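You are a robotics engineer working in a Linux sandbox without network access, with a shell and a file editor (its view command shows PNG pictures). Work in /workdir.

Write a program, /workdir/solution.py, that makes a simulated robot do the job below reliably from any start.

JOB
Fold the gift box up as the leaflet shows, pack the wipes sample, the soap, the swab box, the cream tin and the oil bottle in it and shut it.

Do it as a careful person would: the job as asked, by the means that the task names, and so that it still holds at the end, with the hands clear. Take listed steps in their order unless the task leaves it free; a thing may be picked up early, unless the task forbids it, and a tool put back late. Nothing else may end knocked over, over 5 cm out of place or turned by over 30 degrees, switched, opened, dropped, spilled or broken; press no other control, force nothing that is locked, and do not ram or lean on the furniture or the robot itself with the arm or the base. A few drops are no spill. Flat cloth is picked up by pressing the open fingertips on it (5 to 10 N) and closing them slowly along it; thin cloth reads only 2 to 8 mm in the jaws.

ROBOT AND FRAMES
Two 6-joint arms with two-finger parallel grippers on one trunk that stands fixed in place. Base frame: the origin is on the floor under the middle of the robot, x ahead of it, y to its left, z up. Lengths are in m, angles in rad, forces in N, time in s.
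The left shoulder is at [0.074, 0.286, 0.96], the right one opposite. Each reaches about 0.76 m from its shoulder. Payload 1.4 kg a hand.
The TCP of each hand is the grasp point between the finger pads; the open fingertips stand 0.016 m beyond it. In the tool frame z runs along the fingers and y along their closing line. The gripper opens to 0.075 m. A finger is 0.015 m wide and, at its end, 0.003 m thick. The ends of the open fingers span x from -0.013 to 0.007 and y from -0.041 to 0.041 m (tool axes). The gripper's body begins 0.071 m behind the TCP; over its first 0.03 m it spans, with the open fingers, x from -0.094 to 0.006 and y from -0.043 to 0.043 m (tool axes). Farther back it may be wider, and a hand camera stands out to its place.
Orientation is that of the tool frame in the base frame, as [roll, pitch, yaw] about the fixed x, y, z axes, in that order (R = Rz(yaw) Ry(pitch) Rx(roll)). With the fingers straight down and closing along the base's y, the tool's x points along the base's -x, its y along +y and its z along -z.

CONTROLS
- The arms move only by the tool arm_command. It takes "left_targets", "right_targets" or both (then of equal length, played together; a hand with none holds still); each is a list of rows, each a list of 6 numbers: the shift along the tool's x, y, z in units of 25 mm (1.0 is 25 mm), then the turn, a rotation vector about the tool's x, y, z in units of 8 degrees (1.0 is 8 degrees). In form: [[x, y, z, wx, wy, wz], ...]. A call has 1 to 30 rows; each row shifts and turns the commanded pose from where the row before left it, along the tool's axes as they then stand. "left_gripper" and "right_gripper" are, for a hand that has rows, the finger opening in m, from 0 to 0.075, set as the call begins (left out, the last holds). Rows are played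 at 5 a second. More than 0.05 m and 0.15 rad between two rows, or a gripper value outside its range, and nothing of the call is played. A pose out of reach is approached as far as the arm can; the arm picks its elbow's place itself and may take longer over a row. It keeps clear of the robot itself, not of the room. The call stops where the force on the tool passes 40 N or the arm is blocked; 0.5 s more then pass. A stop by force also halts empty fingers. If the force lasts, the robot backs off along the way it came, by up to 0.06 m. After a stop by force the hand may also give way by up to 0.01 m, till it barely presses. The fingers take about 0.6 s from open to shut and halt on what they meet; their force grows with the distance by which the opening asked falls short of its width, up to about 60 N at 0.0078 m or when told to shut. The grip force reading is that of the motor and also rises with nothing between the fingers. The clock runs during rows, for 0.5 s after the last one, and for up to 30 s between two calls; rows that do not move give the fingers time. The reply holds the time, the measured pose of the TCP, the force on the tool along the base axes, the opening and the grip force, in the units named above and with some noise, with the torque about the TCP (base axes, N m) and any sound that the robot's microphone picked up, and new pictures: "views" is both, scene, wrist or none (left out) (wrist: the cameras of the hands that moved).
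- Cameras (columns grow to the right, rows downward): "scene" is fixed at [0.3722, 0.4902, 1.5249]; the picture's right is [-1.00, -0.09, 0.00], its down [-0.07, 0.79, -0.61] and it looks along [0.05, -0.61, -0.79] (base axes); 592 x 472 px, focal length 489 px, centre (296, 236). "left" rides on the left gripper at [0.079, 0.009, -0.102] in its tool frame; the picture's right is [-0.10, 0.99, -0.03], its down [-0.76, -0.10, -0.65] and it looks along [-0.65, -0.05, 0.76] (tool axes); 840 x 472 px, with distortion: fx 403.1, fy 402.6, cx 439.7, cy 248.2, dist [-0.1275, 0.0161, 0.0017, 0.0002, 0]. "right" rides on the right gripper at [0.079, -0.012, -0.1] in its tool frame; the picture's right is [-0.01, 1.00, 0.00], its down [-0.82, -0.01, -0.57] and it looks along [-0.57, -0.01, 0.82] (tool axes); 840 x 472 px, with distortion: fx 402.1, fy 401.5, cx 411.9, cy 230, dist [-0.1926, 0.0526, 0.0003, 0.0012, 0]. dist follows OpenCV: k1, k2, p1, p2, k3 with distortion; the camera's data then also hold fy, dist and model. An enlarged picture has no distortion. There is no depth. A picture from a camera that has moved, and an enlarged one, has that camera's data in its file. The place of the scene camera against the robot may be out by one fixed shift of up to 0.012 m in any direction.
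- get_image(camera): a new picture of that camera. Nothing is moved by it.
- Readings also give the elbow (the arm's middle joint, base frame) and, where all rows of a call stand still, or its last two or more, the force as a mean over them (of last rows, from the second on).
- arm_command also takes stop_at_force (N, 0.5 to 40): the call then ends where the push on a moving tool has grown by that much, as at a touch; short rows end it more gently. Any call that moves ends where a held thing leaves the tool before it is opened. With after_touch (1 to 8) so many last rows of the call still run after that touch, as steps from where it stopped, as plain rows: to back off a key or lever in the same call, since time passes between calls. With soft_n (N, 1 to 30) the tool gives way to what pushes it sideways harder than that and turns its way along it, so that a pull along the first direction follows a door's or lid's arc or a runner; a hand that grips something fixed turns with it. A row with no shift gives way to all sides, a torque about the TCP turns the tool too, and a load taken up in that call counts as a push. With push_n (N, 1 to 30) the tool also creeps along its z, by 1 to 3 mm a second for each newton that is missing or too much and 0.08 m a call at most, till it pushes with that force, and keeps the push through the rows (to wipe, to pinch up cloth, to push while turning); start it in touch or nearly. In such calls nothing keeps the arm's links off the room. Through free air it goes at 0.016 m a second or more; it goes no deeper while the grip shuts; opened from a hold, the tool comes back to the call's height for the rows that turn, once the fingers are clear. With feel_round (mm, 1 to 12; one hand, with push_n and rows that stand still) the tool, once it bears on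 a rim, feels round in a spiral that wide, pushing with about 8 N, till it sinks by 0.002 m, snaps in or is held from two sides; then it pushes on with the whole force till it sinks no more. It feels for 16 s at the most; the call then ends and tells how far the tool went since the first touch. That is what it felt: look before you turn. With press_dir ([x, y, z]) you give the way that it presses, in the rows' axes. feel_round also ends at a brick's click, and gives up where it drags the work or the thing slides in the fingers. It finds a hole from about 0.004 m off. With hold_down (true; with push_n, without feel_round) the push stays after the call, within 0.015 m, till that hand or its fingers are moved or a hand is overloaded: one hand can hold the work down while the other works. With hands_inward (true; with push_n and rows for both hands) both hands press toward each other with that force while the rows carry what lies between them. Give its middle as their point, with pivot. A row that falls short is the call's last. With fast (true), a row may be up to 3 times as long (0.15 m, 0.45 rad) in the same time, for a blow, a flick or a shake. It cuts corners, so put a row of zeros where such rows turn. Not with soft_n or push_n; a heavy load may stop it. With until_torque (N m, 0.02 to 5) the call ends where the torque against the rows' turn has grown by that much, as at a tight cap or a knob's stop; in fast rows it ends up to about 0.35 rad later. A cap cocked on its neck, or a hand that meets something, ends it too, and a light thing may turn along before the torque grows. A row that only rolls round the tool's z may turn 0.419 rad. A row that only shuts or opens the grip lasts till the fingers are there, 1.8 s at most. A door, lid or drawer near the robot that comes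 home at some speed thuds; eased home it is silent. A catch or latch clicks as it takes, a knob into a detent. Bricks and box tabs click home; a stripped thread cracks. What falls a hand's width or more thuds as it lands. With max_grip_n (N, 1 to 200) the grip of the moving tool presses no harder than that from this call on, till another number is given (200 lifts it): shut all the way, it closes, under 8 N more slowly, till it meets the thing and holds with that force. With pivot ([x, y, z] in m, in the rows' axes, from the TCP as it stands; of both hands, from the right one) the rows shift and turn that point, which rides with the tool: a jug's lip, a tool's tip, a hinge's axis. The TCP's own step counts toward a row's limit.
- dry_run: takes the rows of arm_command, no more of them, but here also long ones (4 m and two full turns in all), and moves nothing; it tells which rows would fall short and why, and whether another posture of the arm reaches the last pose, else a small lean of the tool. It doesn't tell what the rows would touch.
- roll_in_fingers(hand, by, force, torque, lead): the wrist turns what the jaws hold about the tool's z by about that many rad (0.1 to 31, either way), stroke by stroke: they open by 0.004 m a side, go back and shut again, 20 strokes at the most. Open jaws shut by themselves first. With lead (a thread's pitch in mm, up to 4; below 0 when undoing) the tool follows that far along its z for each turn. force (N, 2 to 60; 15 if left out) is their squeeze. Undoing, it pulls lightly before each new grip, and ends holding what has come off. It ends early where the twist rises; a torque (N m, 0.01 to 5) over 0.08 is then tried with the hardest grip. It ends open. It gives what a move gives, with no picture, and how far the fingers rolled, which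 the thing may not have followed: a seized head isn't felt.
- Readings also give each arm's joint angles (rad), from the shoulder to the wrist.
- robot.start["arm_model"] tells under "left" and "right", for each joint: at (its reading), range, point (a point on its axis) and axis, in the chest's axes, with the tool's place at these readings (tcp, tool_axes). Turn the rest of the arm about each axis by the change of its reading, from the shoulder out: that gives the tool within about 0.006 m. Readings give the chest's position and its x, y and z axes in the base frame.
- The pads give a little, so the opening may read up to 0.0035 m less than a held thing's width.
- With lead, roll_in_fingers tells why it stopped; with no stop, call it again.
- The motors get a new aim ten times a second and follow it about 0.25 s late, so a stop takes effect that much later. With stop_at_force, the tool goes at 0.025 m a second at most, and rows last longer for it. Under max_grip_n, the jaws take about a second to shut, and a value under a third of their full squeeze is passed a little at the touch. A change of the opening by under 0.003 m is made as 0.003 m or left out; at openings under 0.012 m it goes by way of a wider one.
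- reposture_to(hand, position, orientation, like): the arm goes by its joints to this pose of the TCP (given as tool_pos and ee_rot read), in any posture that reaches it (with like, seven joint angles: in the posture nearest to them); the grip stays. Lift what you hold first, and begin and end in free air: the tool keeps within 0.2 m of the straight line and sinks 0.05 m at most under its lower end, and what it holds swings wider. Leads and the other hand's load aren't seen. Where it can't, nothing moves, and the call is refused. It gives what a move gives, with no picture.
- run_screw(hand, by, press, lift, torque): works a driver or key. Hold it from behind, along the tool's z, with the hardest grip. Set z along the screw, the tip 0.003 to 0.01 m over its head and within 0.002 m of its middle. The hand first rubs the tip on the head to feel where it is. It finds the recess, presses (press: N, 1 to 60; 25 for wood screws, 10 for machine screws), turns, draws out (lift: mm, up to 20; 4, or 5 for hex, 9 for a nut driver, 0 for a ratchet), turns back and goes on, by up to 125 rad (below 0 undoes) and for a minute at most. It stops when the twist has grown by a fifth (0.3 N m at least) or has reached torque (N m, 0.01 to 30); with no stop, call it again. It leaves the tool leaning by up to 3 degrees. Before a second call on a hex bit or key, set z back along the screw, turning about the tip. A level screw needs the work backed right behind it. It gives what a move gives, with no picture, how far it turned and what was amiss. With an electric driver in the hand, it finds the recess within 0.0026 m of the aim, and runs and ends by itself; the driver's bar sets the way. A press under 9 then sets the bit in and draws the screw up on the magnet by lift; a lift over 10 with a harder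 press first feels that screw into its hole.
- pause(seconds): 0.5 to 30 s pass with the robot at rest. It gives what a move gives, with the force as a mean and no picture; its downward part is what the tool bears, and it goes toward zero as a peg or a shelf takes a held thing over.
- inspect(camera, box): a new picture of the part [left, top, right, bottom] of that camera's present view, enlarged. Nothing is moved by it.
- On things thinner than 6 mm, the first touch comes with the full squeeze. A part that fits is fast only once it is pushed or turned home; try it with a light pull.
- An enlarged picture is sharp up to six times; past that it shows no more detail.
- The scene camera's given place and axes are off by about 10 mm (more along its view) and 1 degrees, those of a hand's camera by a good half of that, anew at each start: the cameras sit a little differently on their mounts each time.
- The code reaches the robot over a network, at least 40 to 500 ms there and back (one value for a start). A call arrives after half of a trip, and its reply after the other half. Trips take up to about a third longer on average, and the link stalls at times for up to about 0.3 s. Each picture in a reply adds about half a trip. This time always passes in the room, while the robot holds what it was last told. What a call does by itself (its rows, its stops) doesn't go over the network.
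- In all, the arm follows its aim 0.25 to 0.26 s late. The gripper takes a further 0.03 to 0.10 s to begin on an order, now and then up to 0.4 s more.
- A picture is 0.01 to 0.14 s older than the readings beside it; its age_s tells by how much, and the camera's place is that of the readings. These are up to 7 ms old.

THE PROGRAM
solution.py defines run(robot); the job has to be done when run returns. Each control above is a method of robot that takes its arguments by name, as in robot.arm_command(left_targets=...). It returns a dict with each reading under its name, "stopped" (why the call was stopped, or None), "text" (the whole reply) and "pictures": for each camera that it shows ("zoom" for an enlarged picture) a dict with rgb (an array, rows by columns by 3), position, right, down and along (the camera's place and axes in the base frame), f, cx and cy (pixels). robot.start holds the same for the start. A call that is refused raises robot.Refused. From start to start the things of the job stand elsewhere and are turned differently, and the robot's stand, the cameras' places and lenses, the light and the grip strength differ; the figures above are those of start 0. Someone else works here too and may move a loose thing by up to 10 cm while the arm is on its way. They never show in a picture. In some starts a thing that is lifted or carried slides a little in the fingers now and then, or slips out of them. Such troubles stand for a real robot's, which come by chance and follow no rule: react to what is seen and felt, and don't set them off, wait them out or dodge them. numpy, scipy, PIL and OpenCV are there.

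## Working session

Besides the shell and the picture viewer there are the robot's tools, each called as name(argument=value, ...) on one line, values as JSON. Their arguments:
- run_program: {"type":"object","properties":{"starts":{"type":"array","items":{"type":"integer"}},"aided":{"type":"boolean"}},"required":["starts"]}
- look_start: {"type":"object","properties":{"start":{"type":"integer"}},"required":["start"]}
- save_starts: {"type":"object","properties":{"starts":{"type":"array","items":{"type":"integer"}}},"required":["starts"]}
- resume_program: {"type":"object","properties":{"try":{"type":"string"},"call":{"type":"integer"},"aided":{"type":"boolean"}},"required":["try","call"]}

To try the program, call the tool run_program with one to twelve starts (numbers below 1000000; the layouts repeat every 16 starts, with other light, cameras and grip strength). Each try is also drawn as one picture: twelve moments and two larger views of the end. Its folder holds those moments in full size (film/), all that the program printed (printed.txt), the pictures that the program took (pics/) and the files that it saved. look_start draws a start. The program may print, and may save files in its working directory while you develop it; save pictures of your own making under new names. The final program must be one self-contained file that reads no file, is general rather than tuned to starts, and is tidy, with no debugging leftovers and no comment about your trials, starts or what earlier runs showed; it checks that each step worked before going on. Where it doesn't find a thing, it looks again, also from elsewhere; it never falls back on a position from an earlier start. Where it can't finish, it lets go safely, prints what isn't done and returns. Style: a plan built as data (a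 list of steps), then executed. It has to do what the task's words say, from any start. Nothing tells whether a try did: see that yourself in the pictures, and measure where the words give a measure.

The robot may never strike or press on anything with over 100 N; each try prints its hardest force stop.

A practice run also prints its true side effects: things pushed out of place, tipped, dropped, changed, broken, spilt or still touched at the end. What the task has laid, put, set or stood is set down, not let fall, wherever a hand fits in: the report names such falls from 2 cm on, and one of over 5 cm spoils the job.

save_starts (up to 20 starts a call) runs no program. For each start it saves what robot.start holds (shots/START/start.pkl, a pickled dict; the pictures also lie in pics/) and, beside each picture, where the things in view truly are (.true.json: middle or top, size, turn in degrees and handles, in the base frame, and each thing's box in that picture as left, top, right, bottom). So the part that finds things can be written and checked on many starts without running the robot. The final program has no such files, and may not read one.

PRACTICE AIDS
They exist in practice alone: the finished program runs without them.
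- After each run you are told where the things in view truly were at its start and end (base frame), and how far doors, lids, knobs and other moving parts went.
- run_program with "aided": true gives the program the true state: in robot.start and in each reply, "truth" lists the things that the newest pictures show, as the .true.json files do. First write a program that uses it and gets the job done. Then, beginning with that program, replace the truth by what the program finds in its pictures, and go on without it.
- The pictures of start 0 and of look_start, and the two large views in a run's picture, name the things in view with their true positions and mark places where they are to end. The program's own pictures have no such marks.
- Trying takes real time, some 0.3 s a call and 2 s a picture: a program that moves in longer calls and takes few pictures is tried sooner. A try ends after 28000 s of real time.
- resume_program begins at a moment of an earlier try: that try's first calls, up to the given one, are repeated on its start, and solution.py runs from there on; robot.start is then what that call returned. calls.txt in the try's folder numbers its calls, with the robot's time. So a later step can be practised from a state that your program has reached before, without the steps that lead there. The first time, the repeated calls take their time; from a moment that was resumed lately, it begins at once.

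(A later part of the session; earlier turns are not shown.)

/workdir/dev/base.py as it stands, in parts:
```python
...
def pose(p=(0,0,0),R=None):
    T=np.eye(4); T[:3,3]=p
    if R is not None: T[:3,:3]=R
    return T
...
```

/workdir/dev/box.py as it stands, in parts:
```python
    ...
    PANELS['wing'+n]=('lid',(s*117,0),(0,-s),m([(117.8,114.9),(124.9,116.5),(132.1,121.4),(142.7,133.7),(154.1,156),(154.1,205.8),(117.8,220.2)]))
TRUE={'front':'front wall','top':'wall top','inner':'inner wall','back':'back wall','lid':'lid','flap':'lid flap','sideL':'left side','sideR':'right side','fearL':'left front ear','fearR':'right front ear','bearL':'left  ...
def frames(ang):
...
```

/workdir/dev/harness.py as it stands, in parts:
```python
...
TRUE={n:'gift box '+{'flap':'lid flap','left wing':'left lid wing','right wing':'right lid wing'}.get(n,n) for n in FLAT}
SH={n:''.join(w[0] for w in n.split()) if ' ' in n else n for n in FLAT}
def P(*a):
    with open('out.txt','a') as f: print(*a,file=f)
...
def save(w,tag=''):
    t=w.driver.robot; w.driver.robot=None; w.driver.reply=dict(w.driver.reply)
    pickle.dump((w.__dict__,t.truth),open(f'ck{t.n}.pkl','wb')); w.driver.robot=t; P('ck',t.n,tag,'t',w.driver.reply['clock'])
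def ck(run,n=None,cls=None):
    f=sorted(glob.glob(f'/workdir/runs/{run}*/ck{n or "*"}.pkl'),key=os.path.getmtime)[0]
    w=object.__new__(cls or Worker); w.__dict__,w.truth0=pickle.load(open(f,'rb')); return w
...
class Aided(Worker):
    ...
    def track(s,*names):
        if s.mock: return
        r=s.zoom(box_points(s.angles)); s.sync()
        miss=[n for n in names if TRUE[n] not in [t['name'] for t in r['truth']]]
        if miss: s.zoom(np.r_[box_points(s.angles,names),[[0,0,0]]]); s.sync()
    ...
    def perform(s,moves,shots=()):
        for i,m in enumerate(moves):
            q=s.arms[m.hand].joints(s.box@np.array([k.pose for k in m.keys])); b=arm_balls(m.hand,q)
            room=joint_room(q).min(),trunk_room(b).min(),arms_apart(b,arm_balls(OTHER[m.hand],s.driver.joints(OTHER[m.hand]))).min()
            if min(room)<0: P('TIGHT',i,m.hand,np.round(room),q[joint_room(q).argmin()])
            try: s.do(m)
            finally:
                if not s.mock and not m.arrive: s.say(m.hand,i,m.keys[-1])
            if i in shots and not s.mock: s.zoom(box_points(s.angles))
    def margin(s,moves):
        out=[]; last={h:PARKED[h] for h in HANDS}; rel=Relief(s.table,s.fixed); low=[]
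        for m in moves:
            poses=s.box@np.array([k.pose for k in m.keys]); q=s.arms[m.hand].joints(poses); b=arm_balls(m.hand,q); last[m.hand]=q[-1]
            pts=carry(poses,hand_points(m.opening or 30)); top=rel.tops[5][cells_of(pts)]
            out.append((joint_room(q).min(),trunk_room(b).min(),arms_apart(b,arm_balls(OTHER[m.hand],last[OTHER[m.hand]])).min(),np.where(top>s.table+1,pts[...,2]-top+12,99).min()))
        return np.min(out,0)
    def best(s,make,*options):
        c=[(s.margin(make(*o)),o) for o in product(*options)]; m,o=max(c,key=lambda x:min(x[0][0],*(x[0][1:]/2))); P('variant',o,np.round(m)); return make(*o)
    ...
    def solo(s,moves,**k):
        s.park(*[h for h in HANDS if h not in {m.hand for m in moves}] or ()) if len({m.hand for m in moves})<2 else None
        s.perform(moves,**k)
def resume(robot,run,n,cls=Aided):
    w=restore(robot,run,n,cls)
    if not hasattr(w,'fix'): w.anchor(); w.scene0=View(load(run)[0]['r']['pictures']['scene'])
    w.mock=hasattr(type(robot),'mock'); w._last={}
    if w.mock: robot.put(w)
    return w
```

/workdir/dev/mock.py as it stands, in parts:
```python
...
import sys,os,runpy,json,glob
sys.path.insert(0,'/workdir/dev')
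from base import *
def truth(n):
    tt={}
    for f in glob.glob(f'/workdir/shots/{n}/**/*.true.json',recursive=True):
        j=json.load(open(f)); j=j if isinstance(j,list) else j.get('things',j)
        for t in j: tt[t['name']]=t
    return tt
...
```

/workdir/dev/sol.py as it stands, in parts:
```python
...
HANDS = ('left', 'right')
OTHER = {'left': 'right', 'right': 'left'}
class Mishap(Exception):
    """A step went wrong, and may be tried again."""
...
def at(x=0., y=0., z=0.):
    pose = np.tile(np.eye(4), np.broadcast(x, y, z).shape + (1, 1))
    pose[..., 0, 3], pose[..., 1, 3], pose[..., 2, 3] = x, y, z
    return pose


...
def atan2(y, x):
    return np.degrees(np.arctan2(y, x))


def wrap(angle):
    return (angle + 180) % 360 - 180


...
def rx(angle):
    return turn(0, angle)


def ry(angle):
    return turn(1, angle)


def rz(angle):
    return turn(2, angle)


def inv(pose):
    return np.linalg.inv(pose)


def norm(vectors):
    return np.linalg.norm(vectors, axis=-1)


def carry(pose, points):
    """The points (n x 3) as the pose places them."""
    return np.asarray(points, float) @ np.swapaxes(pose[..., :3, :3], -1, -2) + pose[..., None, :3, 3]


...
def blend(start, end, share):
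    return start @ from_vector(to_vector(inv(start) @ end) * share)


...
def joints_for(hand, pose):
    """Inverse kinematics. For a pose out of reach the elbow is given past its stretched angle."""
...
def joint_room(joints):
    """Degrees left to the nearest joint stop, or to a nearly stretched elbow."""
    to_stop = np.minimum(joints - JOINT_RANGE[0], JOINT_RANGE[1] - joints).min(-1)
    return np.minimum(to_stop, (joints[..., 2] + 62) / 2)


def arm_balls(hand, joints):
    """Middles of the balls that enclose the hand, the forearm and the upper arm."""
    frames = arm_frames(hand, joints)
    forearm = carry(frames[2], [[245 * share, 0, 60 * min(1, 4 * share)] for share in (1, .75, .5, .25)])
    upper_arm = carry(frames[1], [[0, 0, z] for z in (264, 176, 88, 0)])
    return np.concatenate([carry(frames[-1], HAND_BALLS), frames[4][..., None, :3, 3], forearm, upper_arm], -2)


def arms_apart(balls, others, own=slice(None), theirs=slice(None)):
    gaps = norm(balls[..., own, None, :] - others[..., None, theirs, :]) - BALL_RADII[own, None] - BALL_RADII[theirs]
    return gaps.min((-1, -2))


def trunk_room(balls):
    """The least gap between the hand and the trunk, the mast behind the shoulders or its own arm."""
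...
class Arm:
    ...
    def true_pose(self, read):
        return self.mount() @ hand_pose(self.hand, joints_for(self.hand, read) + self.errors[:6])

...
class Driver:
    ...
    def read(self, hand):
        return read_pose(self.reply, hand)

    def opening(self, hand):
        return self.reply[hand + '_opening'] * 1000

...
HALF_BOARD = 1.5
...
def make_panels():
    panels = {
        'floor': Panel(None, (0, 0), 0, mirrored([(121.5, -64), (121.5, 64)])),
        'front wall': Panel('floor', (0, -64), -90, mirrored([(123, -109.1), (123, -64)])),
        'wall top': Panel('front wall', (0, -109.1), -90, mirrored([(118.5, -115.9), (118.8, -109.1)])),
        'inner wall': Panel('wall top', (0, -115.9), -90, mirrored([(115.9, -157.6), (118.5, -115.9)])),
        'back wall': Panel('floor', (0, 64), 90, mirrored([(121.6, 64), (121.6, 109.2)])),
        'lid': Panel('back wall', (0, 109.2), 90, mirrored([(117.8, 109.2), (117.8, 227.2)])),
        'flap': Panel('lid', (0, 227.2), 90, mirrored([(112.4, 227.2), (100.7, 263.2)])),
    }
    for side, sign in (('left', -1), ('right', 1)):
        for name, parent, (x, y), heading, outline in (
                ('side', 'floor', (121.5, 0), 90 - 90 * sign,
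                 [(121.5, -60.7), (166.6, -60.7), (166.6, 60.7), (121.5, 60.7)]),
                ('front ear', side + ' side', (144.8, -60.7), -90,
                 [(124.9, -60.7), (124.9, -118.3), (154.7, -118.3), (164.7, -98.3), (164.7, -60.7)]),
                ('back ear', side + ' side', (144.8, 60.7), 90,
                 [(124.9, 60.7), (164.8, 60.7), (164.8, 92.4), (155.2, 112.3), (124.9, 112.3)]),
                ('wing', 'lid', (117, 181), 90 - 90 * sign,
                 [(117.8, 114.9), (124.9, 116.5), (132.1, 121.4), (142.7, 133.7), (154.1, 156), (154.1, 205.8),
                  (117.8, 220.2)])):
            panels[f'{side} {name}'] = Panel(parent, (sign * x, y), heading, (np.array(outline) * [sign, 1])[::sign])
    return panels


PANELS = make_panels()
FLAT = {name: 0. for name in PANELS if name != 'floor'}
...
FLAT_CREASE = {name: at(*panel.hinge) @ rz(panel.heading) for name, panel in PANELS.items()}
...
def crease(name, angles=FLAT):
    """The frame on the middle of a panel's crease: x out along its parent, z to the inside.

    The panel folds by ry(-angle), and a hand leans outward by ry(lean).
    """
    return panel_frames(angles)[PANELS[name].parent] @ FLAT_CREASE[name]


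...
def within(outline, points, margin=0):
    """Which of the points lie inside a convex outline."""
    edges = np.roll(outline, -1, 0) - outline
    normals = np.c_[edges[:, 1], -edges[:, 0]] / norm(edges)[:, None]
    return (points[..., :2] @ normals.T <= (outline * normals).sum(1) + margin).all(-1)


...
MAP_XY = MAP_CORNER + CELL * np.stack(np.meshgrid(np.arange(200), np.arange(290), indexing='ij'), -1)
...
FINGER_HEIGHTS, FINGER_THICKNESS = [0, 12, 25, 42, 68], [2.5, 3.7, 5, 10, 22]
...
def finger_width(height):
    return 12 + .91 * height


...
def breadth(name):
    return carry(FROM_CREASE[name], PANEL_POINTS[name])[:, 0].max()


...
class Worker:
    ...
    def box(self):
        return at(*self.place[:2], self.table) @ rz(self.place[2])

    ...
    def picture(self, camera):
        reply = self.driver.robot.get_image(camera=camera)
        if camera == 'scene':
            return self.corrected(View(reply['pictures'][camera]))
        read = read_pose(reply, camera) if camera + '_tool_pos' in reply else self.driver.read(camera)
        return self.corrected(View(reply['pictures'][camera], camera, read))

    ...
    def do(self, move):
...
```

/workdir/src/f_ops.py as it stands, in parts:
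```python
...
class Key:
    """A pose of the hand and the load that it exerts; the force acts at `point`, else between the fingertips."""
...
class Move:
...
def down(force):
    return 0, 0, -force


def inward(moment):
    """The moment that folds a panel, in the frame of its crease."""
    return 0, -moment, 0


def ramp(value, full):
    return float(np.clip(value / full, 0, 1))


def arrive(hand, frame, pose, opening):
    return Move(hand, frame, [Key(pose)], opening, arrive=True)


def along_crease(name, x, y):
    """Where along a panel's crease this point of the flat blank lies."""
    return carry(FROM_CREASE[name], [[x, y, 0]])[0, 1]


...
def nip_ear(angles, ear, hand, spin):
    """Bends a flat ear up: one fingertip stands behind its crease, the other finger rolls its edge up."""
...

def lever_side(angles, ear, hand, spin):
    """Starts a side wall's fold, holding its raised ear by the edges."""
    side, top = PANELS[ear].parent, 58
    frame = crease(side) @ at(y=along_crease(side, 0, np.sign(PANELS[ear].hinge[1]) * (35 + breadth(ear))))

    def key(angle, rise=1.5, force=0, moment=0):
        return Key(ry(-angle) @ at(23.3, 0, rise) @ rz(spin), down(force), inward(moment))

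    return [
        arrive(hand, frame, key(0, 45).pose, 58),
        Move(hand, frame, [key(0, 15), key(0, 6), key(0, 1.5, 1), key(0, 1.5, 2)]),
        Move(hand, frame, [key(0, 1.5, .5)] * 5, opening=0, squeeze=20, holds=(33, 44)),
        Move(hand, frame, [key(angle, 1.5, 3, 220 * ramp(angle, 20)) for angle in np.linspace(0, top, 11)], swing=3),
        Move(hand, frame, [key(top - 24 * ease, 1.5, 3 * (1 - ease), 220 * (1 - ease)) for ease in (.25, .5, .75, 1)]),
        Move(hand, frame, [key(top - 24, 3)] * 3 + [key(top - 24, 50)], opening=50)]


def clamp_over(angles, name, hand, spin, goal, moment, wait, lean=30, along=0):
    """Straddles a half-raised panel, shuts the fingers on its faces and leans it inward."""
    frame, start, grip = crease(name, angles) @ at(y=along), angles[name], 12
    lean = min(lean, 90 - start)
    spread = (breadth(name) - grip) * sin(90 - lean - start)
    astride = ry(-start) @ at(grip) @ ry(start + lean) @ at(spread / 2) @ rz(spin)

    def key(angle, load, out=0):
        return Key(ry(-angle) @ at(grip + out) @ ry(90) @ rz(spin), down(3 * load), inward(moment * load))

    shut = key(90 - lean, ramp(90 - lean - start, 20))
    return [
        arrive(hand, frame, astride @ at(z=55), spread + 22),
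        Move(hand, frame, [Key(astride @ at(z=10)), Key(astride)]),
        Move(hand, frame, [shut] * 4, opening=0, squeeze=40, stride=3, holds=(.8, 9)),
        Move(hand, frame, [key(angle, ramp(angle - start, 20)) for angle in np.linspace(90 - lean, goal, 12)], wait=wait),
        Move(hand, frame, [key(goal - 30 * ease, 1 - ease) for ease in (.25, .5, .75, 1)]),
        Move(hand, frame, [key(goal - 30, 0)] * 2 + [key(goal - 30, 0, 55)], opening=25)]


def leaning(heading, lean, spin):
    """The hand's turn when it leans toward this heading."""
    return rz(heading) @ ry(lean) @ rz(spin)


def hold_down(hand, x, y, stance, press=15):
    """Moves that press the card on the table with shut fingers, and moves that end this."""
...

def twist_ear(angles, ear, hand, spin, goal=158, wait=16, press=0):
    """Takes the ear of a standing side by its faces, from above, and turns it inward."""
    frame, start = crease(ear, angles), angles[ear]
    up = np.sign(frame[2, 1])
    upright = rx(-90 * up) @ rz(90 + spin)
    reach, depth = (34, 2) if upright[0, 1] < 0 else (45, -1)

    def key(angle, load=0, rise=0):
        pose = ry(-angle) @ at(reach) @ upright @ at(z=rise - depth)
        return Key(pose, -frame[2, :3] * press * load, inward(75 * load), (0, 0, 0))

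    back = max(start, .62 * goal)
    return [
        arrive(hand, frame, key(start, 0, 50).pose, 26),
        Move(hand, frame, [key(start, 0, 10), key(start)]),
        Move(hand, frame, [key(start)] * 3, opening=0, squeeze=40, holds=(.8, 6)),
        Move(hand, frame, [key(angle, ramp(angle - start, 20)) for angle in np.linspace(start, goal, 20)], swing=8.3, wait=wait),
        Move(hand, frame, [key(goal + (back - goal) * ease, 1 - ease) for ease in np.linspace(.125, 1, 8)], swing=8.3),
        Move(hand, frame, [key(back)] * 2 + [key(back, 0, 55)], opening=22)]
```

```bash
cd /workdir && cat >> src/f_ops.py <<'E'


def slide_box(angles, wall, hand, spin, along, way):
    """Takes a standing wall from above and slides the box through the poses of the way."""
    frame, angle = crease(wall) @ at(y=along), max(angles[wall], 80)
    grip = frame @ ry(-angle) @ at(20, 0, 3.4 * (wall == 'front wall')) @ ry(90) @ rz(spin)
    return [
        arrive(hand, grip, at(z=52), 34),
        Move(hand, grip, [Key(at(z=10)), Key(at())]),
        Move(hand, grip, [Key(at())] * 3, opening=0, squeeze=25, holds=(.8, 14)),
        Move(hand, at(), [Key(pose @ grip) for pose in [*way, way[-1]]], stride=16, swing=4),
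        Move(hand, way[-1] @ grip, [Key(at())] * 2 + [Key(at(z=55))], opening=34)]


def take(hand, frame, opening, width, height=90):
    return [
        arrive(hand, frame, at(z=60), opening),
        Move(hand, frame, [Key(at(z=14)), Key(at(z=4)), Key(at(z=4))]),
        Move(hand, frame, [Key(at(z=4))] * 5, opening=0, squeeze=8, holds=(width - 8, width + 5)),
        Move(hand, frame, [Key(at(z=height))], holds=(width - 8, width + 5))]


def put(hand, frame, opening, width, height=90):
    return [
        Move(hand, frame, [Key(at(z=height))], stride=35, swing=8, holds=(width - 8, width + 5)),
        Move(hand, frame, [Key(at(z=14)), Key(at(z=6)), Key(at(z=4), down(1))]),
        Move(hand, frame, [Key(at(z=4))] * 2 + [Key(at(z=75))], opening=opening)]
E
cat >> dev/harness.py <<'E'
def item(w,name):
    t=w.driver.robot.truth[name]; c=np.array(t['centre'])*1000
    return at(z=w.table)@w.fix@at(c[0],c[1])@rz(t['yaw']),np.array(t['size'])*1000
def way_to(w,x,y,yaw): return [inv(w.box)@at(*(w.place[:2]+(np.array([x,y])-w.place[:2])*s),w.table)@rz(w.place[2]+wrap(yaw-w.place[2])*s) for s in np.linspace(0,1,9)[1:]]
SP=(0,180)
E
python - <<'P'
import sys; sys.path.insert(0,'/workdir/dev')
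from harness import *
w=ck('032_start11')
for n in ('oil bottle','soap','swab box','wipes sample','cream tin','gift box leaflet','gift box inside'): print(w.truth0[n])
P
cat > solution.py <<'E'
import sys; sys.path.insert(0,'/workdir/dev')
from harness import *
def run(robot):
    w=resume(robot,'032_start11',56)
    T,size=item(w,'oil bottle'); G=at(440,-215,w.table)
    w.solo(w.best(lambda h,s:take(h,inv(w.box)@T@rz(90+s),60,34)+put(h,inv(w.box)@G@rz(90),50,34),['right'],SP))
    w.fixed[norm(MAP_XY-T[:2,3])<60]=0
    for side in ('left','right'):
        ear=side+' back ear'; S=side+' side'
        w.track(ear,S); w.solo(w.best(lambda h,s:nip_ear(w.angles,ear,h,s),HANDS,SP))
        w.track(ear,S); w.solo(w.best(lambda h,s:lever_side(w.angles,ear,h,s),HANDS,SP))
        if w.mock: w.angles[S]=26
        w.track(ear,S); w.solo(w.best(lambda h,s,l:clamp_over(w.angles,S,h,s,133,220,22,l),HANDS,SP,(30,)))
        if w.mock: w.angles[S]=80
        w.track(S); save(w,side)
        if side=='left':
            w.solo(w.best(lambda h,s:slide_box(w.angles,S,h,s,0,way_to(w,390,110,0)),HANDS,SP)); w.place=np.array([390,110,0.])
E
dev/build; python dev/mock.py 11 2>&1 | tail -12
```

```text
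{'name': 'oil bottle', 'centre': [0.271, 0.061, 0.74], 'size': [0.076, 0.034, 0.018], 'yaw': -46.0, 'tilt': 0, 'foot_top_z': [0.731, 0.749]}
{'name': 'soap', 'centre': [0.539, -0.197, 0.741], 'size': [0.06, 0.04, 0.02], 'yaw': 61.0, 'tilt': 0, 'foot_top_z': [0.731, 0.751]}
{'name': 'swab box', 'centre': [0.269, -0.135, 0.74], 'size': [0.07, 0.034, 0.018], 'yaw': -178.0, 'tilt': 0, 'foot_top_z': [0.731, 0.749]}
{'name': 'wipes sample', 'centre': [0.37, -0.156, 0.742], 'size': [0.072, 0.052, 0.022], 'yaw': -147.0, 'tilt': 0, 'foot_top_z': [0.731, 0.753]}
{'name': 'cream tin', 'centre': [0.5, -0.087, 0.74], 'size': [0.048, 0.048, 0.018], 'yaw': 157.0, 'tilt': 0, 'foot_top_z': [0.731, 0.749]}
{'name': 'gift box leaflet', 'centre': [0.764, -0.035, 0.864], 'size': [0.42, 0.193, 0.265], 'yaw': -97.0, 'tilt': 0, 'foot_top_z': [0.731, 0.997]}
{'name': 'gift box inside', 'top': [0.465, 0.12, 0.734], 'size': [0.216, 0.091], 'yaw': 4.0}
ck 84 left t 102.39999999999998
variant ('left', 180) [ 43.  35. 315.  99.]
variant ('left', 0) [-33.   8. 461.  99.]
TIGHT 3 left [-27.  21. 463.] [ -24.6  108.2 -115.1  114.9   33.6  -29. ]
TIGHT 4 left [-33.   8. 461.] [ -24.6  104.7 -117.3  120.6   33.6  -29. ]
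variant ('left', 180) [ 19. 165. 486.  99.]
variant ('left', 180, 30) [-79.  -8. 424. -87.]
TIGHT 0 left [-79.  -8. 431.] [ -14.3  130.3 -167.   156.4   -7.5 -101.3]
TIGHT 1 left [-57.  25. 458.] [ -14.8  123.5 -145.5  141.5   -7.7 -101.8]
TIGHT 2 left [-46.  47. 472.] [ -15.3  115.9 -130.2  133.7   -7.9 -102.2]
TIGHT 3 left [-46.  47. 424.] [ -15.3  115.9 -130.2  133.7   -7.9 -102.2]
ck 109 right t 188.99999999999997
```

```bash
cd /workdir
python - <<'P'
s=open('/workdir/src/f_ops.py').read()
s=s.replace('''def lever_side(angles, ear, hand, spin):''','''def lever_side(angles, ear, hand, spin, top):''').replace('''    side, top = PANELS[ear].parent, 58
''','''    side = PANELS[ear].parent
''').replace("for angle in np.linspace(0, top, 11)], swing=3),","for angle in np.linspace(0, top, 13)], swing=3, wait=5),")
s=s.replace('''def slide_box(''','''def tip_box(angles, ear, hand, spin, top, wait=4):
    """Starts the fold of the front or back wall: holding an ear, it tips the box over that wall's crease."""
    hinge = crease('front wall' if 'front' in ear else 'back wall')
    grip = inv(hinge) @ crease(ear, angles) @ ear_grip(angles, ear, spin, angles[ear], 0)
    square = {**angles, PANELS[ear].parent: 85}
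    held = inv(hinge) @ crease(ear, square) @ ear_grip(square, ear, spin, 90, 0)

    def key(angle, load):
        return Key(ry(angle) @ held, down(9 * load), inward(-400 * load), (0, held[1, 3], 0))

    return [
        arrive(hand, hinge, grip @ at(z=55), 26),
        Move(hand, hinge, [Key(grip @ at(z=10)), Key(grip)]),
        Move(hand, hinge, [Key(grip)] * 2 + [Key(held)], opening=0, holds=(.8, 6)),
        Move(hand, hinge, [key(angle, ramp(angle + 4, 20)) for angle in np.linspace(0, top, 13)], swing=4, wait=wait),
        Move(hand, hinge, [key(top * (1 - ease), max(0, 1 - 2 * ease)) for ease in np.linspace(.1, 1, 10)], swing=4),
        Move(hand, hinge, [Key(held)] * 2 + [Key(held @ at(z=55))], opening=22)]


SHUT_FINGERS = np.array([(side * np.interp(z, FINGER_HEIGHTS, FINGER_THICKNESS), 6 - share * finger_width(z), z)
                         for z in range(0, 70, 2) for side in (-1, 1) for share in np.linspace(0, 1, 7)])


def push_on(angles, name, reach, along, stance, moment):
    """The key at which the shut fingers fold a panel by its outer face, their tips that far from its crease."""
    face = crease(name, angles) @ ry(-angles[name])
    cloud = SHUT_FINGERS @ (face[:3, :3].T @ stance[:3, :3]).T + [reach, along, 0]
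    cloud = cloud[within(PANELS[name].outline, carry(FLAT_CREASE[name], cloud))]
    touch = cloud[cloud[:, 2].argmax()]
    tip, point = carry(face, [[reach, along, -HALF_BOARD - touch[2]], [*touch[:2], -HALF_BOARD]])
    return Key(at(*tip) @ stance, face[:3, 2] * moment / touch[0], point=point)


def eased(key, share):
    return Key(key.pose, np.multiply(key.force, share), np.multiply(key.moment, share), key.point)


def roll_front(angles, hand, spin, heading, lean, holder_spin, holder_heading, holder_lean, along=0):
    """Pushes the front wall up, its top over the ears and the inner wall down till its tabs click home."""
    def key(total, moment):
        folded = {'front wall': min(total, 91), 'wall top': np.clip((total - 91) * .6, 0, 90)}
        folded['inner wall'] = total - sum(folded.values())
        stance = blend(leaning(heading, lean, spin), leaning(heading, -14, spin), ramp(total - 90, 170))
        return push_on({**angles, **folded}, 'inner wall', 27, along, stance, moment)

    start = sum(angles[name] for name in ('front wall', 'wall top', 'inner wall'))
    first, last = key(start, 0), key(274, 480)
    entry = at(y=-24) @ first.pose
    rise = [key(total + 8 * ramp(total - start, 25), 125 * ramp(total - start, 25)) for total in np.arange(start, 85, 7)]
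    over = [key(total, 125 + 225 * ramp(total - 95, 30)) for total in np.arange(100, 271, 10)]
    hold, let_go = hold_down(OTHER[hand], along, 24, leaning(holder_heading, holder_lean, holder_spin), 18)
    return [
        *hold,
        arrive(hand, at(), entry @ at(z=55), 0),
        Move(hand, at(), [Key(entry), first]),
        Move(hand, at(), rise),
        Move(hand, at(), over[:6]), Move(hand, at(), over[6:12]), Move(hand, at(), over[12:]),
        Move(hand, at(), [last, last], wait=3),
        Move(hand, at(), [eased(last, .5), eased(last, 0), Key(at(y=8) @ last.pose), Key(at(0, 8, 40) @ last.pose), Key(at(0, -20, 70) @ last.pose)]),
        *let_go]


def push_over(angles, name, goal, moment, hand, spin, heading, holder_spin, holder_heading, holder_lean, wait=20):
    """Folds a wing or the flap right over while the other hand presses the lid on the table."""
    flat = {**angles, 'back wall': 0, 'lid': 0}
    x = np.sign(PANELS[name].hinge[0])
    along = along_crease(name, -20, 192)
    stance = leaning(heading, 45, spin)
    keys = [push_on({**flat, name: angle}, name, 25, along, stance, moment) for angle in np.linspace(10, goal, 24)]
    keys = [key for key in keys if key.pose[2, 3] > 3]
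    first, last = eased(keys[0], 0), keys[-1]
    entry = at(*rz(heading)[:3, 0] * 55) @ first.pose
    hold, let_go = hold_down(OTHER[hand], 20 - 20 * abs(x), 172 - 22 * abs(x), leaning(holder_heading, holder_lean, holder_spin), 20 - 4 * abs(x))
    back = [push_on({**flat, name: goal - 60 * ease}, name, 25, along, stance, moment * (1 - ease)) for ease in (.2, .4, .6, .8, 1)]
    return [
        arrive(hand, at(), at(z=60) @ entry, 0),
        Move(hand, at(), [Key(at(z=6) @ entry), Key(at(z=2) @ first.pose)]),
        *hold,
        Move(hand, at(), keys[:7]), Move(hand, at(), keys[7:14]), Move(hand, at(), keys[14:], wait=wait),
        Move(hand, at(), back + [Key(at(*crease(name)[:2, 0] * 12, 0) @ back[-1].pose), Key(at(z=100) @ entry)]),
        *let_go]


def slide_box(''')
s=s.replace('''def twist_ear(''','''def ear_grip(angles, ear, spin, angle, spare):
    """The pose, in the frame of its crease, of a hand that holds an ear from above, `spare` farther out than need be."""
    upright = rx(-90 * np.sign(crease(ear, angles)[2, 1])) @ rz(90 + spin)
    reach, depth = (24, 7) if upright[0, 1] < 0 else (35, 4)
    return ry(-angle) @ at(reach + spare) @ upright @ at(z=spare / 2 - depth)


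def twist_ear(''').replace('''    up = np.sign(frame[2, 1])
    upright = rx(-90 * up) @ rz(90 + spin)
    reach, depth = (34, 2) if upright[0, 1] < 0 else (45, -1)
''','').replace('''        pose = ry(-angle) @ at(reach) @ upright @ at(z=rise - depth)
''','''        pose = ear_grip(angles, ear, spin, angle, 10) @ at(z=rise)
''')
open('/workdir/src/f_ops.py','w').write(s)
P
dev/build
cat > dev/feas.py <<'E'
import sys; sys.path.insert(0,'/workdir/dev')
from harness import *
XS=np.arange(240,500,20); YS=np.arange(-40,380,40); AS=np.arange(-180,180,15)
PL=np.array(list(product(XS,YS,AS)),float); B=at(PL[:,0],PL[:,1],733)@rz(PL[:,2])
def ok(moves):
    good=np.ones(len(PL),bool); last={}
    for m in moves:
        for k in ([m.keys[0],m.keys[len(m.keys)//2],m.keys[-1]] if len(m.keys)>6 else m.keys[-1:]):
            if not good.any(): return good
            q=joints_for(m.hand,B[good]@k.pose); g=joint_room(q)>4; good[good]=g
            if not good.any(): return good
            b=arm_balls(m.hand,q[g]); g=trunk_room(b)>8; last[m.hand]=k.pose; o=OTHER[m.hand]
            if o in last: g&=arms_apart(b,arm_balls(o,joints_for(o,B[good]@last[o])))>3
            good[good]=g
    return good
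def region(make,*opt): return np.any([ok(make(*o)) for o in product(*opt)],0).reshape(len(XS),len(YS),len(AS))
def show(n,R,ymin=80,xmax=400): print(f'{n:22}',' '.join(f'{v:3d}' for v in R[XS<=xmax][:,YS>=ymin].sum((0,1))))
if __name__=='__main__':
    print(' '*22,' '.join(f'{v:3d}'[-3:] for v in AS)); A=dict(FLAT)
    for e in ('left back ear','left front ear'):
        show('nip '+e,region(lambda h,s:nip_ear(A,e,h,s),HANDS,SP))
        for t in (58,70): show(f'lever {t}',region(lambda h,s:lever_side(A,e,h,s,t),HANDS,SP))
    A['left side']=30
    for l in (30,15): show(f'clamp {l}',region(lambda h,s:clamp_over(A,'left side',h,s,133,220,22,l),HANDS,SP))
    A['left side']=A['right side']=80
    for e in ('left back ear','left front ear'): show(e,region(lambda h,s:twist_ear(A,e,h,s),HANDS,SP))
    A.update({k:92 for k in A if 'ear' in k})
    for f,t in (('front',45),('back',35)): show('tip '+f,region(lambda e,h,s:tip_box(A,f'{e} {f} ear',h,s,t),HANDS,HANDS,SP))
    A['front wall']=24
    show('front',region(lambda *o:roll_front(A,*o),HANDS,SP,(-90,),(35,),(0,90,180,270),(50,90,130),(38,)))
    A.update({'front wall':90,'wall top':90,'inner wall':90})
    show('left wing',region(lambda *o:push_over(A,'left wing',160,170,*o),HANDS,SP,(90,135,180),(0,90,180,270),(0,-45,-90),(25,)))
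    show('flap',region(lambda *o:push_over(A,'flap',172,330,*o),HANDS,SP,(60,90,120),(0,90,180,270),(-45,-90,-135),(30,)))
E
time python dev/feas.py
```

```text
                       180 165 150 135 120 105 -90 -75 -60 -45 -30 -15   0  15  30  45  60  75  90 105 120 135 150 165
nip left back ear       50  49  52  60  68  71  68  61  45  29  10   0   0   0   0   0  16  27  23  29  42  47  48  50
lever 58                58  57  57  58  63  66  61  55  42  24  15  13   7  13   7   0   0   8  24  27  32  46  52  52
lever 70                31  44  54  58  60  53  43  33  16   3   0   0   0   0   0   0   0   8  24  24  20  12  19  21
nip left front ear      49  48  46  47  46  43  39  33  11   0   0   0   0   2  13  24  47  63  66  63  51  50  49  49
lever 58                64  56  54  46  34  24  16   7   0   0   0   6   3   7  15  32  54  62  58  55  55  59  65  65
lever 70                17  12  23  24  28  24  13   5   0   0   0   0   0   0   0  10  36  55  57  55  55  51  43  31
clamp 30                 4   6  13  26  38  46  54  37  19   7   0   0   0   0   0   8  14  21  28  18  15  13   5   4
clamp 15                42  45  51  61  61  56  56  41  24  16   7  15   8  16   8  16  24  35  44  42  45  48  41  40
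left back ear           39  23  13   1   0   0   0   2  12  20  24  25  14   6   0   0   0  10  28  52  66  63  59  50
left front ear          61  70  71  54  40  24   6   0   0   0   0   8  15  13  23  23  27  33  24   3  10  22  35  48
tip front               58  66  59  51  32  19   4  24  32  48  60  50  34  27  35  40  34   8   8  19  36  45  55  55
tip back                45  42  52  61  52  35  35  46  62  70  70  65  65  67  64  51  40  30  25  32  40  53  63  54
front                   44  31  16   4   0   0   0   0   0   0   2   2   7   8   7   1   0   0   0   0   0   0   3  26
left wing               55  11   0   0   0   0   8  21  17  11   4   2   0   0   0   0   0   0   0   0  32  46  56  68
flap                    72  72  58  13   0   0   0   0   0   0   7  10   9   4   0   0   0   0   0   0   0   0   8  48
real	0m13.158s
user	0m12.654s
sys	0m0.314s
```

```bash
cd /workdir && cat >> dev/harness.py <<'E'
def auto(w,make,*opt,names=(),shots=(),yaws=30,run=True):
    import feas
    w.track(*names)
    if max(min(w.margin(make(*o))[:3]-[3,5,0]) for o in product(*opt))<0:
        feas.PL=PL=np.array(list(product(range(280,500,15),range(80,190,25),range(-yaws,yaws+1,10))),float); feas.B=at(PL[:,0],PL[:,1],w.table)@rz(PL[:,2])
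        g=np.any([feas.ok(make(*o)) for o in product(*opt)],0); C=PL[g]; old=w.place
        for p in C[np.argsort(norm((C-w.place)*[1,1,3]))]:
            w.place=p
            if max(min(w.margin(make(*o))[:3]-[6,14,2]) for o in product(*opt))>0: break
        else: P('no good place',len(C))
        w.place=old; P('slide to',p)
        walls=[k for k in ('left side','right side') if w.angles[k]>65]
        w.solo(w.best(lambda k,h,s:slide_box(w.angles,k,h,s,0,way_to(w,*p)),walls,HANDS,SP)); w.place=p; w.track(*names)
    if run: w.solo(w.best(make,*opt),shots=shots)
def fake(w,**k):
    if w.mock: w.angles.update({n:k[s] for n,s in SH.items() if s in k})
E
cat > solution.py <<'E'
import sys; sys.path.insert(0,'/workdir/dev')
from harness import *
def run(robot):
    w=resume(robot,'032_start11',56)
    T,size=item(w,'oil bottle'); G=at(450,-235,w.table)
    w.solo(w.best(lambda h,s:take(h,inv(w.box)@T@rz(90+s),60,34)+put(h,inv(w.box)@G@rz(90),50,34),['right'],SP))
    w.fixed[norm(MAP_XY-T[:2,3])<60]=0
    for side in ('left','right'):
        ear=side+' back ear'; S=side+' side'; far=side=='right'
        auto(w,lambda h,s:nip_ear(w.angles,ear,h,s),HANDS,SP,names=(ear,S))
        auto(w,lambda h,s:lever_side(w.angles,ear,h,s,70 if far else 58),HANDS,SP,names=(ear,S)); fake(w,**{SH[S]:35})
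        auto(w,lambda h,s:clamp_over(w.angles,S,h,s,133,220,22,15 if far else 30),HANDS,SP,names=(ear,S)); fake(w,**{SH[S]:80})
        save(w,side)
    for e,press in (('right back ear',0),('right front ear',7)):
        auto(w,lambda h,s:twist_ear(w.angles,e,h,s,press=press),HANDS,SP,names=(e,'right side'),shots=(3,)); save(w,e)
E
dev/build; python dev/mock.py 11 2>&1 | tail -32
```

```text
Traceback (most recent call last):
  File "/workdir/dev/mock.py", line 46, in <module>
    m=Mock(int(sys.argv[1]) if len(sys.argv)>1 else 0); runpy.run_path('/workdir/solution.py')['run'](m); print('ok',m.n,'calls',round(m.t),'s')
                                                        ~~~~~~~~~~~~~~~~~~~~~~~~~~~~~~~~~~~~~~~~~~~~~^^^
  File "/workdir/solution.py", line 11, in run
    auto(w,lambda h,s:lever_side(w.angles,ear,h,s,70 if far else 58),HANDS,SP,names=(ear,S)); fake(w,**{SH[S]:35})
    ~~~~^^^^^^^^^^^^^^^^^^^^^^^^^^^^^^^^^^^^^^^^^^^^^^^^^^^^^^^^^^^^^^^^^^^^^^^^^^^^^^^^^^^^
  File "/workdir/dev/harness.py", line 117, in auto
    w.solo(w.best(lambda k,h,s:slide_box(w.angles,k,h,s,0,way_to(w,*p)),walls,HANDS,SP)); w.place=p; w.track(*names)
           ~~~~~~^^^^^^^^^^^^^^^^^^^^^^^^^^^^^^^^^^^^^^^^^^^^^^^^^^^^^^^^^^^^^^^^^^^^^^
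  File "/workdir/dev/harness.py", line 87, in best
    c=[(s.margin(make(*o)),o) for o in product(*options)]; m,o=max(c,key=lambda x:min(x[0][0],*(x[0][1:]/2))); P('variant',o,np.round(m)); return make(*o)
                                                               ~~~^^^^^^^^^^^^^^^^^^^^^^^^^^^^^^^^^^^^^^^^^^^
ValueError: max() iterable argument is empty
variant ('right', 0) [ 20.  39. 175. -19.]
variant ('left', 0) [ 17.  55. 376.  99.]
slide to [400. 130.  20.]
```

```bash
cd /workdir && cat > /tmp/m.py <<'E'
import sys; sys.path.insert(0,'/workdir/dev')
from harness import *
w=ck('032_start11',56,Aided); A=dict(FLAT)
def sh(n,make,*opt):
    c=sorted([(w.margin(make(*o)),o) for o in product(*opt)],key=lambda x:-min(x[0][0],x[0][1]/2))[:2]; print(n,[(np.round(m).tolist(),o) for m,o in c])
for e in ('left back ear','left front ear'):
    sh(e,lambda h,s:nip_ear(A,e,h,s),HANDS,SP)
    for t in (58,50,44): sh(t,lambda h,s:lever_side(A,e,h,s,t),HANDS,SP)
A['left side']=26
for l in (30,22,15): sh(l,lambda h,s,a:clamp_over(A,'left side',h,s,133,220,22,l,a),HANDS,SP,(-40,0,40))
E
python /tmp/m.py
```

```text
left back ear [([17.0, 55.0, 376.0, 75.0], ('left', 0)), ([-13.0, 63.0, 154.0, 28.0], ('right', 180))]
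58 [([-12.0, 101.0, 421.0, 99.0], ('left', 0)), ([-19.0, 108.0, 430.0, 99.0], ('left', 180))]
50 [([-0.0, 101.0, 421.0, 99.0], ('left', 0)), ([-5.0, 108.0, 430.0, 99.0], ('left', 180))]
44 [([8.0, 101.0, 421.0, 99.0], ('left', 0)), ([4.0, 108.0, 430.0, 99.0], ('left', 180))]
left front ear [([29.0, 62.0, 301.0, 75.0], ('left', 180)), ([-15.0, 75.0, 294.0, 18.0], ('left', 0))]
58 [([-42.0, 67.0, 291.0, 48.0], ('left', 0)), ([-61.0, 23.0, 293.0, 99.0], ('left', 180))]
50 [([-19.0, 115.0, 291.0, 48.0], ('left', 0)), ([-44.0, 42.0, 293.0, 99.0], ('left', 180))]
44 [([-18.0, 115.0, 291.0, 48.0], ('left', 0)), ([-32.0, 67.0, 293.0, 99.0], ('left', 180))]
30 [([-4.0, 40.0, 339.0, 20.0], ('left', 180, -40)), ([-11.0, 43.0, 302.0, 3.0], ('left', 180, 0))]
22 [([-4.0, 62.0, 350.0, 29.0], ('left', 180, -40)), ([-8.0, 56.0, 347.0, 73.0], ('left', 0, -40))]
15 [([-4.0, 78.0, 362.0, 37.0], ('left', 180, -40)), ([-5.0, 72.0, 357.0, 80.0], ('left', 0, -40))]
```

```bash
cd /workdir && python - <<'P'
s=open('/workdir/src/f_ops.py').read()
s=s.replace("goal, moment, wait, lean=30, along=0):","goal, moment, wait, lean, tilt, along=0):")
s=s.replace("@ at(spread / 2) @ rz(spin)\n","@ at(spread / 2) @ rz(spin) @ rx(-tilt)\n").replace("Key(ry(-angle) @ at(grip + out) @ ry(90) @ rz(spin), down","Key(ry(-angle) @ at(grip + out) @ ry(90) @ rz(spin) @ rx(-tilt), down")
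open('/workdir/src/f_ops.py','w').write(s)
P
cat > solution.py <<'E'
import sys; sys.path.insert(0,'/workdir/dev')
from harness import *
def run(robot):
    w=resume(robot,'032_start11',56); TI=(0,28,-14)
    T,size=item(w,'oil bottle'); G=at(450,-235,w.table)
    w.solo(w.best(lambda h,s:take(h,inv(w.box)@T@rz(90+s),60,34)+put(h,inv(w.box)@G@rz(90),50,34),['right'],SP))
    w.fixed[norm(MAP_XY-T[:2,3])<60]=0
    for side in ('left','right'):
        ear=side+' back ear'; S=side+' side'; far=side=='right'; k=dict(names=(ear,S))
        auto(w,lambda h,s:nip_ear(w.angles,ear,h,s),HANDS,SP,**k)
        auto(w,lambda h,s:lever_side(w.angles,ear,h,s,70 if far else 45),HANDS,SP,**k); fake(w,**{SH[S]:35})
        auto(w,lambda h,s,t:clamp_over(w.angles,S,h,s,133,220,22,15 if far else 30,t),HANDS,SP,TI,**k); fake(w,**{SH[S]:80})
        save(w,side)
    for e,press in (('right back ear',0),('right front ear',7)):
        auto(w,lambda h,s:twist_ear(w.angles,e,h,s,press=press),HANDS,SP,names=(e,'right side'),shots=(3,)); save(w,e)
E
dev/build; python dev/mock.py 11 2>&1 | tail -32
```

```text
ok 77 calls 304 s
variant ('right', 0) [ 20.  39. 175. -19.]
variant ('left', 0) [ 17.  55. 376.  99.]
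variant ('left', 0) [  7. 101. 421.  99.]
variant ('left', 180, 28) [ 11.  41. 386.  99.]
ck 86 left t 110.6
slide to [355. 180. -10.]
variant ('left side', 'left', 180) [ 18.  -3. 351.  99.]
TIGHT 3 left [ 18.  -3. 359.] [-46.4   6.1  66.5   9.4   5.4  55. ]
TIGHT 4 left [ 18.  -3. 395.] [-46.4   6.1  66.5   9.4   5.4  55. ]
variant ('left', 0) [  7. 120. 471.  99.]
slide to [385. 180. -20.]
variant ('left side', 'left', 0) [ 10.  11. 380.  99.]
variant ('left', 180) [  9. 186. 505.  99.]
slide to [355. 155. -30.]
variant ('left side', 'left', 0) [ 16.  12. 414.  99.]
variant ('right', 180, 28) [  9. 128. 237.  99.]
ck 122 right t 223.80000000000007
variant ('left', 180) [  3.  89. 430.  99.]
ck 131 right back ear t 268.2000000000001
variant ('left', 180) [  5.  96. 313.  99.]
ck 139 right front ear t 304.2000000000001
```

```bash
cd /workdir && sed -i 's/lambda k,h,s:slide_box(w.angles,k,h,s,0,way_to(w,\*p)),walls,HANDS,SP)/lambda k,h,s,a:slide_box(w.angles,k,h,s,a,way_to(w,*p)),walls,HANDS,SP,(-30,0,30))/' dev/harness.py && python dev/mock.py 11 2>&1 | grep -c TIGHT
```

```text
0
```

resume_program(try="032_start11", call=56, aided=true)

```text
start 11: the program crashed; ended at 200 s after 28 calls; force stops 1, the hardest at 80 N; side effects: none; picture: runs/033_start11/film.png
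truly, at the start (base frame, m): gift box middle [0.465, 0.118, 0.733], turned 4.0 degrees; wipes sample middle [0.37, -0.156, 0.742], turned -147.0 degrees; gift box inside top [0.465, 0.12, 0.734], turned 4.0 degrees; soap middle [0.539, -0.197, 0.741], turned 61.0 degrees; swab box middle [0.269, -0.135, 0.74], turned -178.0 degrees; cream tin middle [0.5, -0.087, 0.74], turned 157.0 degrees; oil bottle middle [0.271, 0.061, 0.74], turned -46.0 degrees; gift box left side middle [0.322, 0.107, 0.733], turned to -0.0 degrees (shut 90.0, open 0.0); gift box left front ear middle [0.329, 0.018, 0.733], turned to -0.0 degrees (shut 90.0, open 0.0); gift box left back ear middle [0.315, 0.193, 0.733], turned to 0.0 degrees (shut 90.0, open 0.0); gift box front wall middle [0.472, 0.031, 0.733], turned to -0.1 degrees (shut 90.0, open 0.0); gift box back wall middle [0.459, 0.204, 0.733], turned to -0.0 degrees (shut 90.0, open 0.0); gift box wall top middle [0.474, 0.006, 0.733], turned to 0.0 degrees (shut 90.0, open 0.0); gift box left lid wing middle [0.319, 0.278, 0.733], turned to 0.0 degrees (shut 90.0, open 0.0); gift box inner wall middle [0.476, -0.02, 0.733], turned to 0.0 degrees (shut 90.0, open 0.0); gift box lid middle [0.452, 0.286, 0.733], turned to 0.1 degrees (shut 90.0, open 0.0)
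truly, at the end (base frame, m): gift box middle [0.462, 0.115, 0.733], turned 4.0 degrees; wipes sample middle [0.37, -0.156, 0.742], turned -147.0 degrees; gift box inside top [0.462, 0.117, 0.734], turned 4.0 degrees; soap middle [0.539, -0.197, 0.741], turned 61.0 degrees; swab box middle [0.269, -0.135, 0.74], turned -178.0 degrees; cream tin middle [0.5, -0.087, 0.74], turned 157.0 degrees; oil bottle middle [0.443, -0.237, 0.74], turned -1.0 degrees; gift box left side middle [0.318, 0.105, 0.733], turned to 0.0 degrees (shut 90.0, open 0.0); gift box left back ear middle [0.312, 0.191, 0.733], turned to 0.1 degrees (shut 90.0, open 0.0); gift box left front ear middle [0.325, 0.016, 0.733], turned to 0.0 degrees (shut 90.0, open 0.0); gift box left lid wing middle [0.316, 0.276, 0.733], turned to 0.0 degrees (shut 90.0, open 0.0); gift box back wall middle [0.456, 0.202, 0.733], turned to -0.0 degrees (shut 90.0, open 0.0); gift box front wall middle [0.468, 0.029, 0.733], turned to -0.0 degrees (shut 90.0, open 0.0); gift box wall top middle [0.47, 0.003, 0.733], turned to 0.0 degrees (shut 90.0, open 0.0); gift box lid middle [0.45, 0.283, 0.733], turned to 0.0 degrees (shut 90.0, open 0.0); gift box inner wall middle [0.472, -0.022, 0.733], turned to 0.0 degrees (shut 90.0, open 0.0)
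truly, parts that move: gift box left side turns from 90 (shut) to 0 (open) degrees: -0 at the start, -0 to -0 on the way, 0 at the end; gift box left front ear turns from 90 (shut) to 0 (open) degrees: -0 at the start, -0 to -0 on the way, 0 at the end; gift box left back ear turns from 90 (shut) to 0 (open) degrees: 0 at the start, 0 to 0.2 on the way, 0.1 at the end; gift box front wall turns from 90 (shut) to 0 (open) degrees: -0.1 at the start, -0.1 to -0 on the way, -0 at the end; gift box back wall turns from 90 (shut) to 0 (open) degrees: -0 at the start, -0 to -0 on the way, -0 at the end; gift box wall top turns from 90 (shut) to 0 (open) degrees: 0 at the start, 0 to 0 on the way, 0 at the end; gift box left lid wing turns from 90 (shut) to 0 (open) degrees: 0 at the start, 0 to 0 on the way, 0 at the end; gift box inner wall turns from 90 (shut) to 0 (open) degrees: 0 at the start, 0 to 0 on the way, 0 at the end
Traceback (most recent call last):
  File "solution.py", line 12, in run
    auto(w,lambda h,s,t:clamp_over(w.angles,S,h,s,133,220,22,15 if far else 30,t),HANDS,SP,TI,**k); fake(w,**{SH[S]:80})
    ~~~~^^^^^^^^^^^^^^^^^^^^^^^^^^^^^^^^^^^^^^^^^^^^^^^^^^^^^^^^^^^^^^^^^^^^^^^^^^^^^^^^^^^^^^^^^^
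  File "/workdir/dev/harness.py", line 118, in auto
    if run: w.solo(w.best(make,*opt),shots=shots)
            ~~~~~~^^^^^^^^^^^^^^^^^^^^^^^^^^^^^^^
  File "/workdir/dev/harness.py", line 93, in solo
    s.perform(moves,**k)
    ~~~~~~~~~^^^^^^^^^^^
  File "/workdir/dev/harness.py", line 75, in perform
    try: s.do(m)
         ~~~~^^^
  File "/workdir/dev/sol.py", line 1084, in do
    self.driver.play({move.hand: rows})
    ~~~~~~~~~~~~~~~~^^^^^^^^^^^^^^^^^^^
  File "/workdir/dev/sol.py", line 251, in play
    raise Mishap(f"a move ended early ({self.reply['stopped'] or short[0]})")
sol.Mishap: a move ended early (stopped in row 4 (left hand): the force on the tool passed its limit at 80 N (the readings are from after the stop); the commanded pose is now the measured one)
```

```bash
cd /workdir && dev/o
```

```text
== 033_start11
variant ('right', 0) [20. 39. 175. -19.]
59 1 r d[0 2 3] 0deg F [0 0 0] o60.0 g0 (465, 118, 733, 4, 0)
60 2 r d[-1 1 1] 0deg F [0 0 0] o33.7 g10
61 3 r d[-2 -1 -5] 0deg F [0 0 1] o33.7 g10
62 4 r d[-1 0 1] 0deg F [4 0 0] o33.7 g9
63 5 r d[0 0 3] 0deg F [-1 1 -2] o33.7 g10
64 6 r d[-1 -1 -4] 0deg F [0 1 1] o49.6 g0
variant ('left', 0) [16. 55. 376. 99.]
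69 1 l d[1 3 1] 1deg F [1 1 -13] o74.8 g0
70 2 l d[0 6 0] 2deg F [-1 -2 -12] o65.1 g7
72 3 l d[1 -7 -19] 3deg F [1 -2 -3] o0.0 g26 (465, 121, 733, 3, 0)
73 4 l d[1 7 -1] 1deg F [0 1 0] o74.6 g0 (464, 115, 733, 4, 0)
variant ('left', 0) [6. 101. 419. 99.]
76 1 l d[-4 4 0] 1deg F [0 0 -1] o57.6 g0
77 2 l d[-2 2 0] 0deg F [0 0 0] o36.6 g0
79 3 l d[0 3 -7] 1deg F [1 0 0] o0.0 g44 (461, 115, 733, 4, 0)
80 4 l d[-2 1 1] 1deg F [0 -2 1] o0.0 g44
81 5 l d[-3 -1 -2] 1deg F [2 0 1] o50.0 g0
variant ('left', 180, 28) [9. 26. 381. 99.]
84 1 l d[-14 16 22] 0deg F [1 1 -2] o49.8 g0 stops so far: 1, the hardest at 80 N stopped in row 4 (left hand): the force on the tool passed its limit at 80 N (the readings are from after the stop); the commanded pose is now the measured one
```

```bash
cd /workdir
python - <<'P'
s=open('/workdir/dev/harness.py').read()
s=s.replace("            if i in shots and","            if m.holds and not s.mock and not m.holds[0]<s.driver.opening(m.hand)<m.holds[1]: raise Mishap('lost')\n            if i in shots and")
open('/workdir/dev/harness.py','w').write(s)
P
cat > solution.py <<'E'
import sys; sys.path.insert(0,'/workdir/dev')
from harness import *
def run(robot):
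    w=resume(robot,'032_start11',56); h='left'
    for ear,spin in (('left back ear',0),):
        w.track(ear); behind=67.6-breadth(ear); frame=crease(ear)@at(y=along_crease(ear,-140,0)); stand=(-behind,0,1.5)
        def key(lean,opening,rise=0,force=0,moment=0):
            return Key(at(z=rise)@at(*stand)@ry(lean)@at(opening/2+1)@rz(spin),(-.2*force,0,-force),inward(moment),stand)
        def tell(tag):
            H=inv(w.box@frame)@w.arms[h].true_pose(w.driver.read(h))@rz(spin); o=w.driver.opening(h); r=w.driver.reply
            P(tag,'lean %.1f tilt %.1f'%(atan2(H[0,2],H[2,2]),atan2(H[1,2],H[2,2])),*carry(H,[[-o/2,0,0],[o/2,0,0]])[:,::2],'M %.2f'%((w.box@frame)[:3,1]@r[h+'_torque']),'o%.1f g%.0f'%(o,r[h+'_grip_force']),w.driver.robot.truth[TRUE[ear]]['now'])
        w.solo(nip_ear(w.angles,ear,h,spin)[:2]); tell('down')
        for l in (2,0,2,4,6,8,6):
            w.do(Move(h,frame,[key(l,74,0,11)]*2)); tell(l)
        w.do(Move(h,frame,[key(6,65,0,11)]*6,0,7)); tell('bite'); w.picture(h)
        for l in (4,2,0,-2,-5,-10,-20,-38):
            w.do(Move(h,frame,[key(l,65,0,11,60*ramp(-l,15))],swing=1.2)); tell(l)
            if w.driver.opening(h)<40: break
E
```

```text
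(no output)
```

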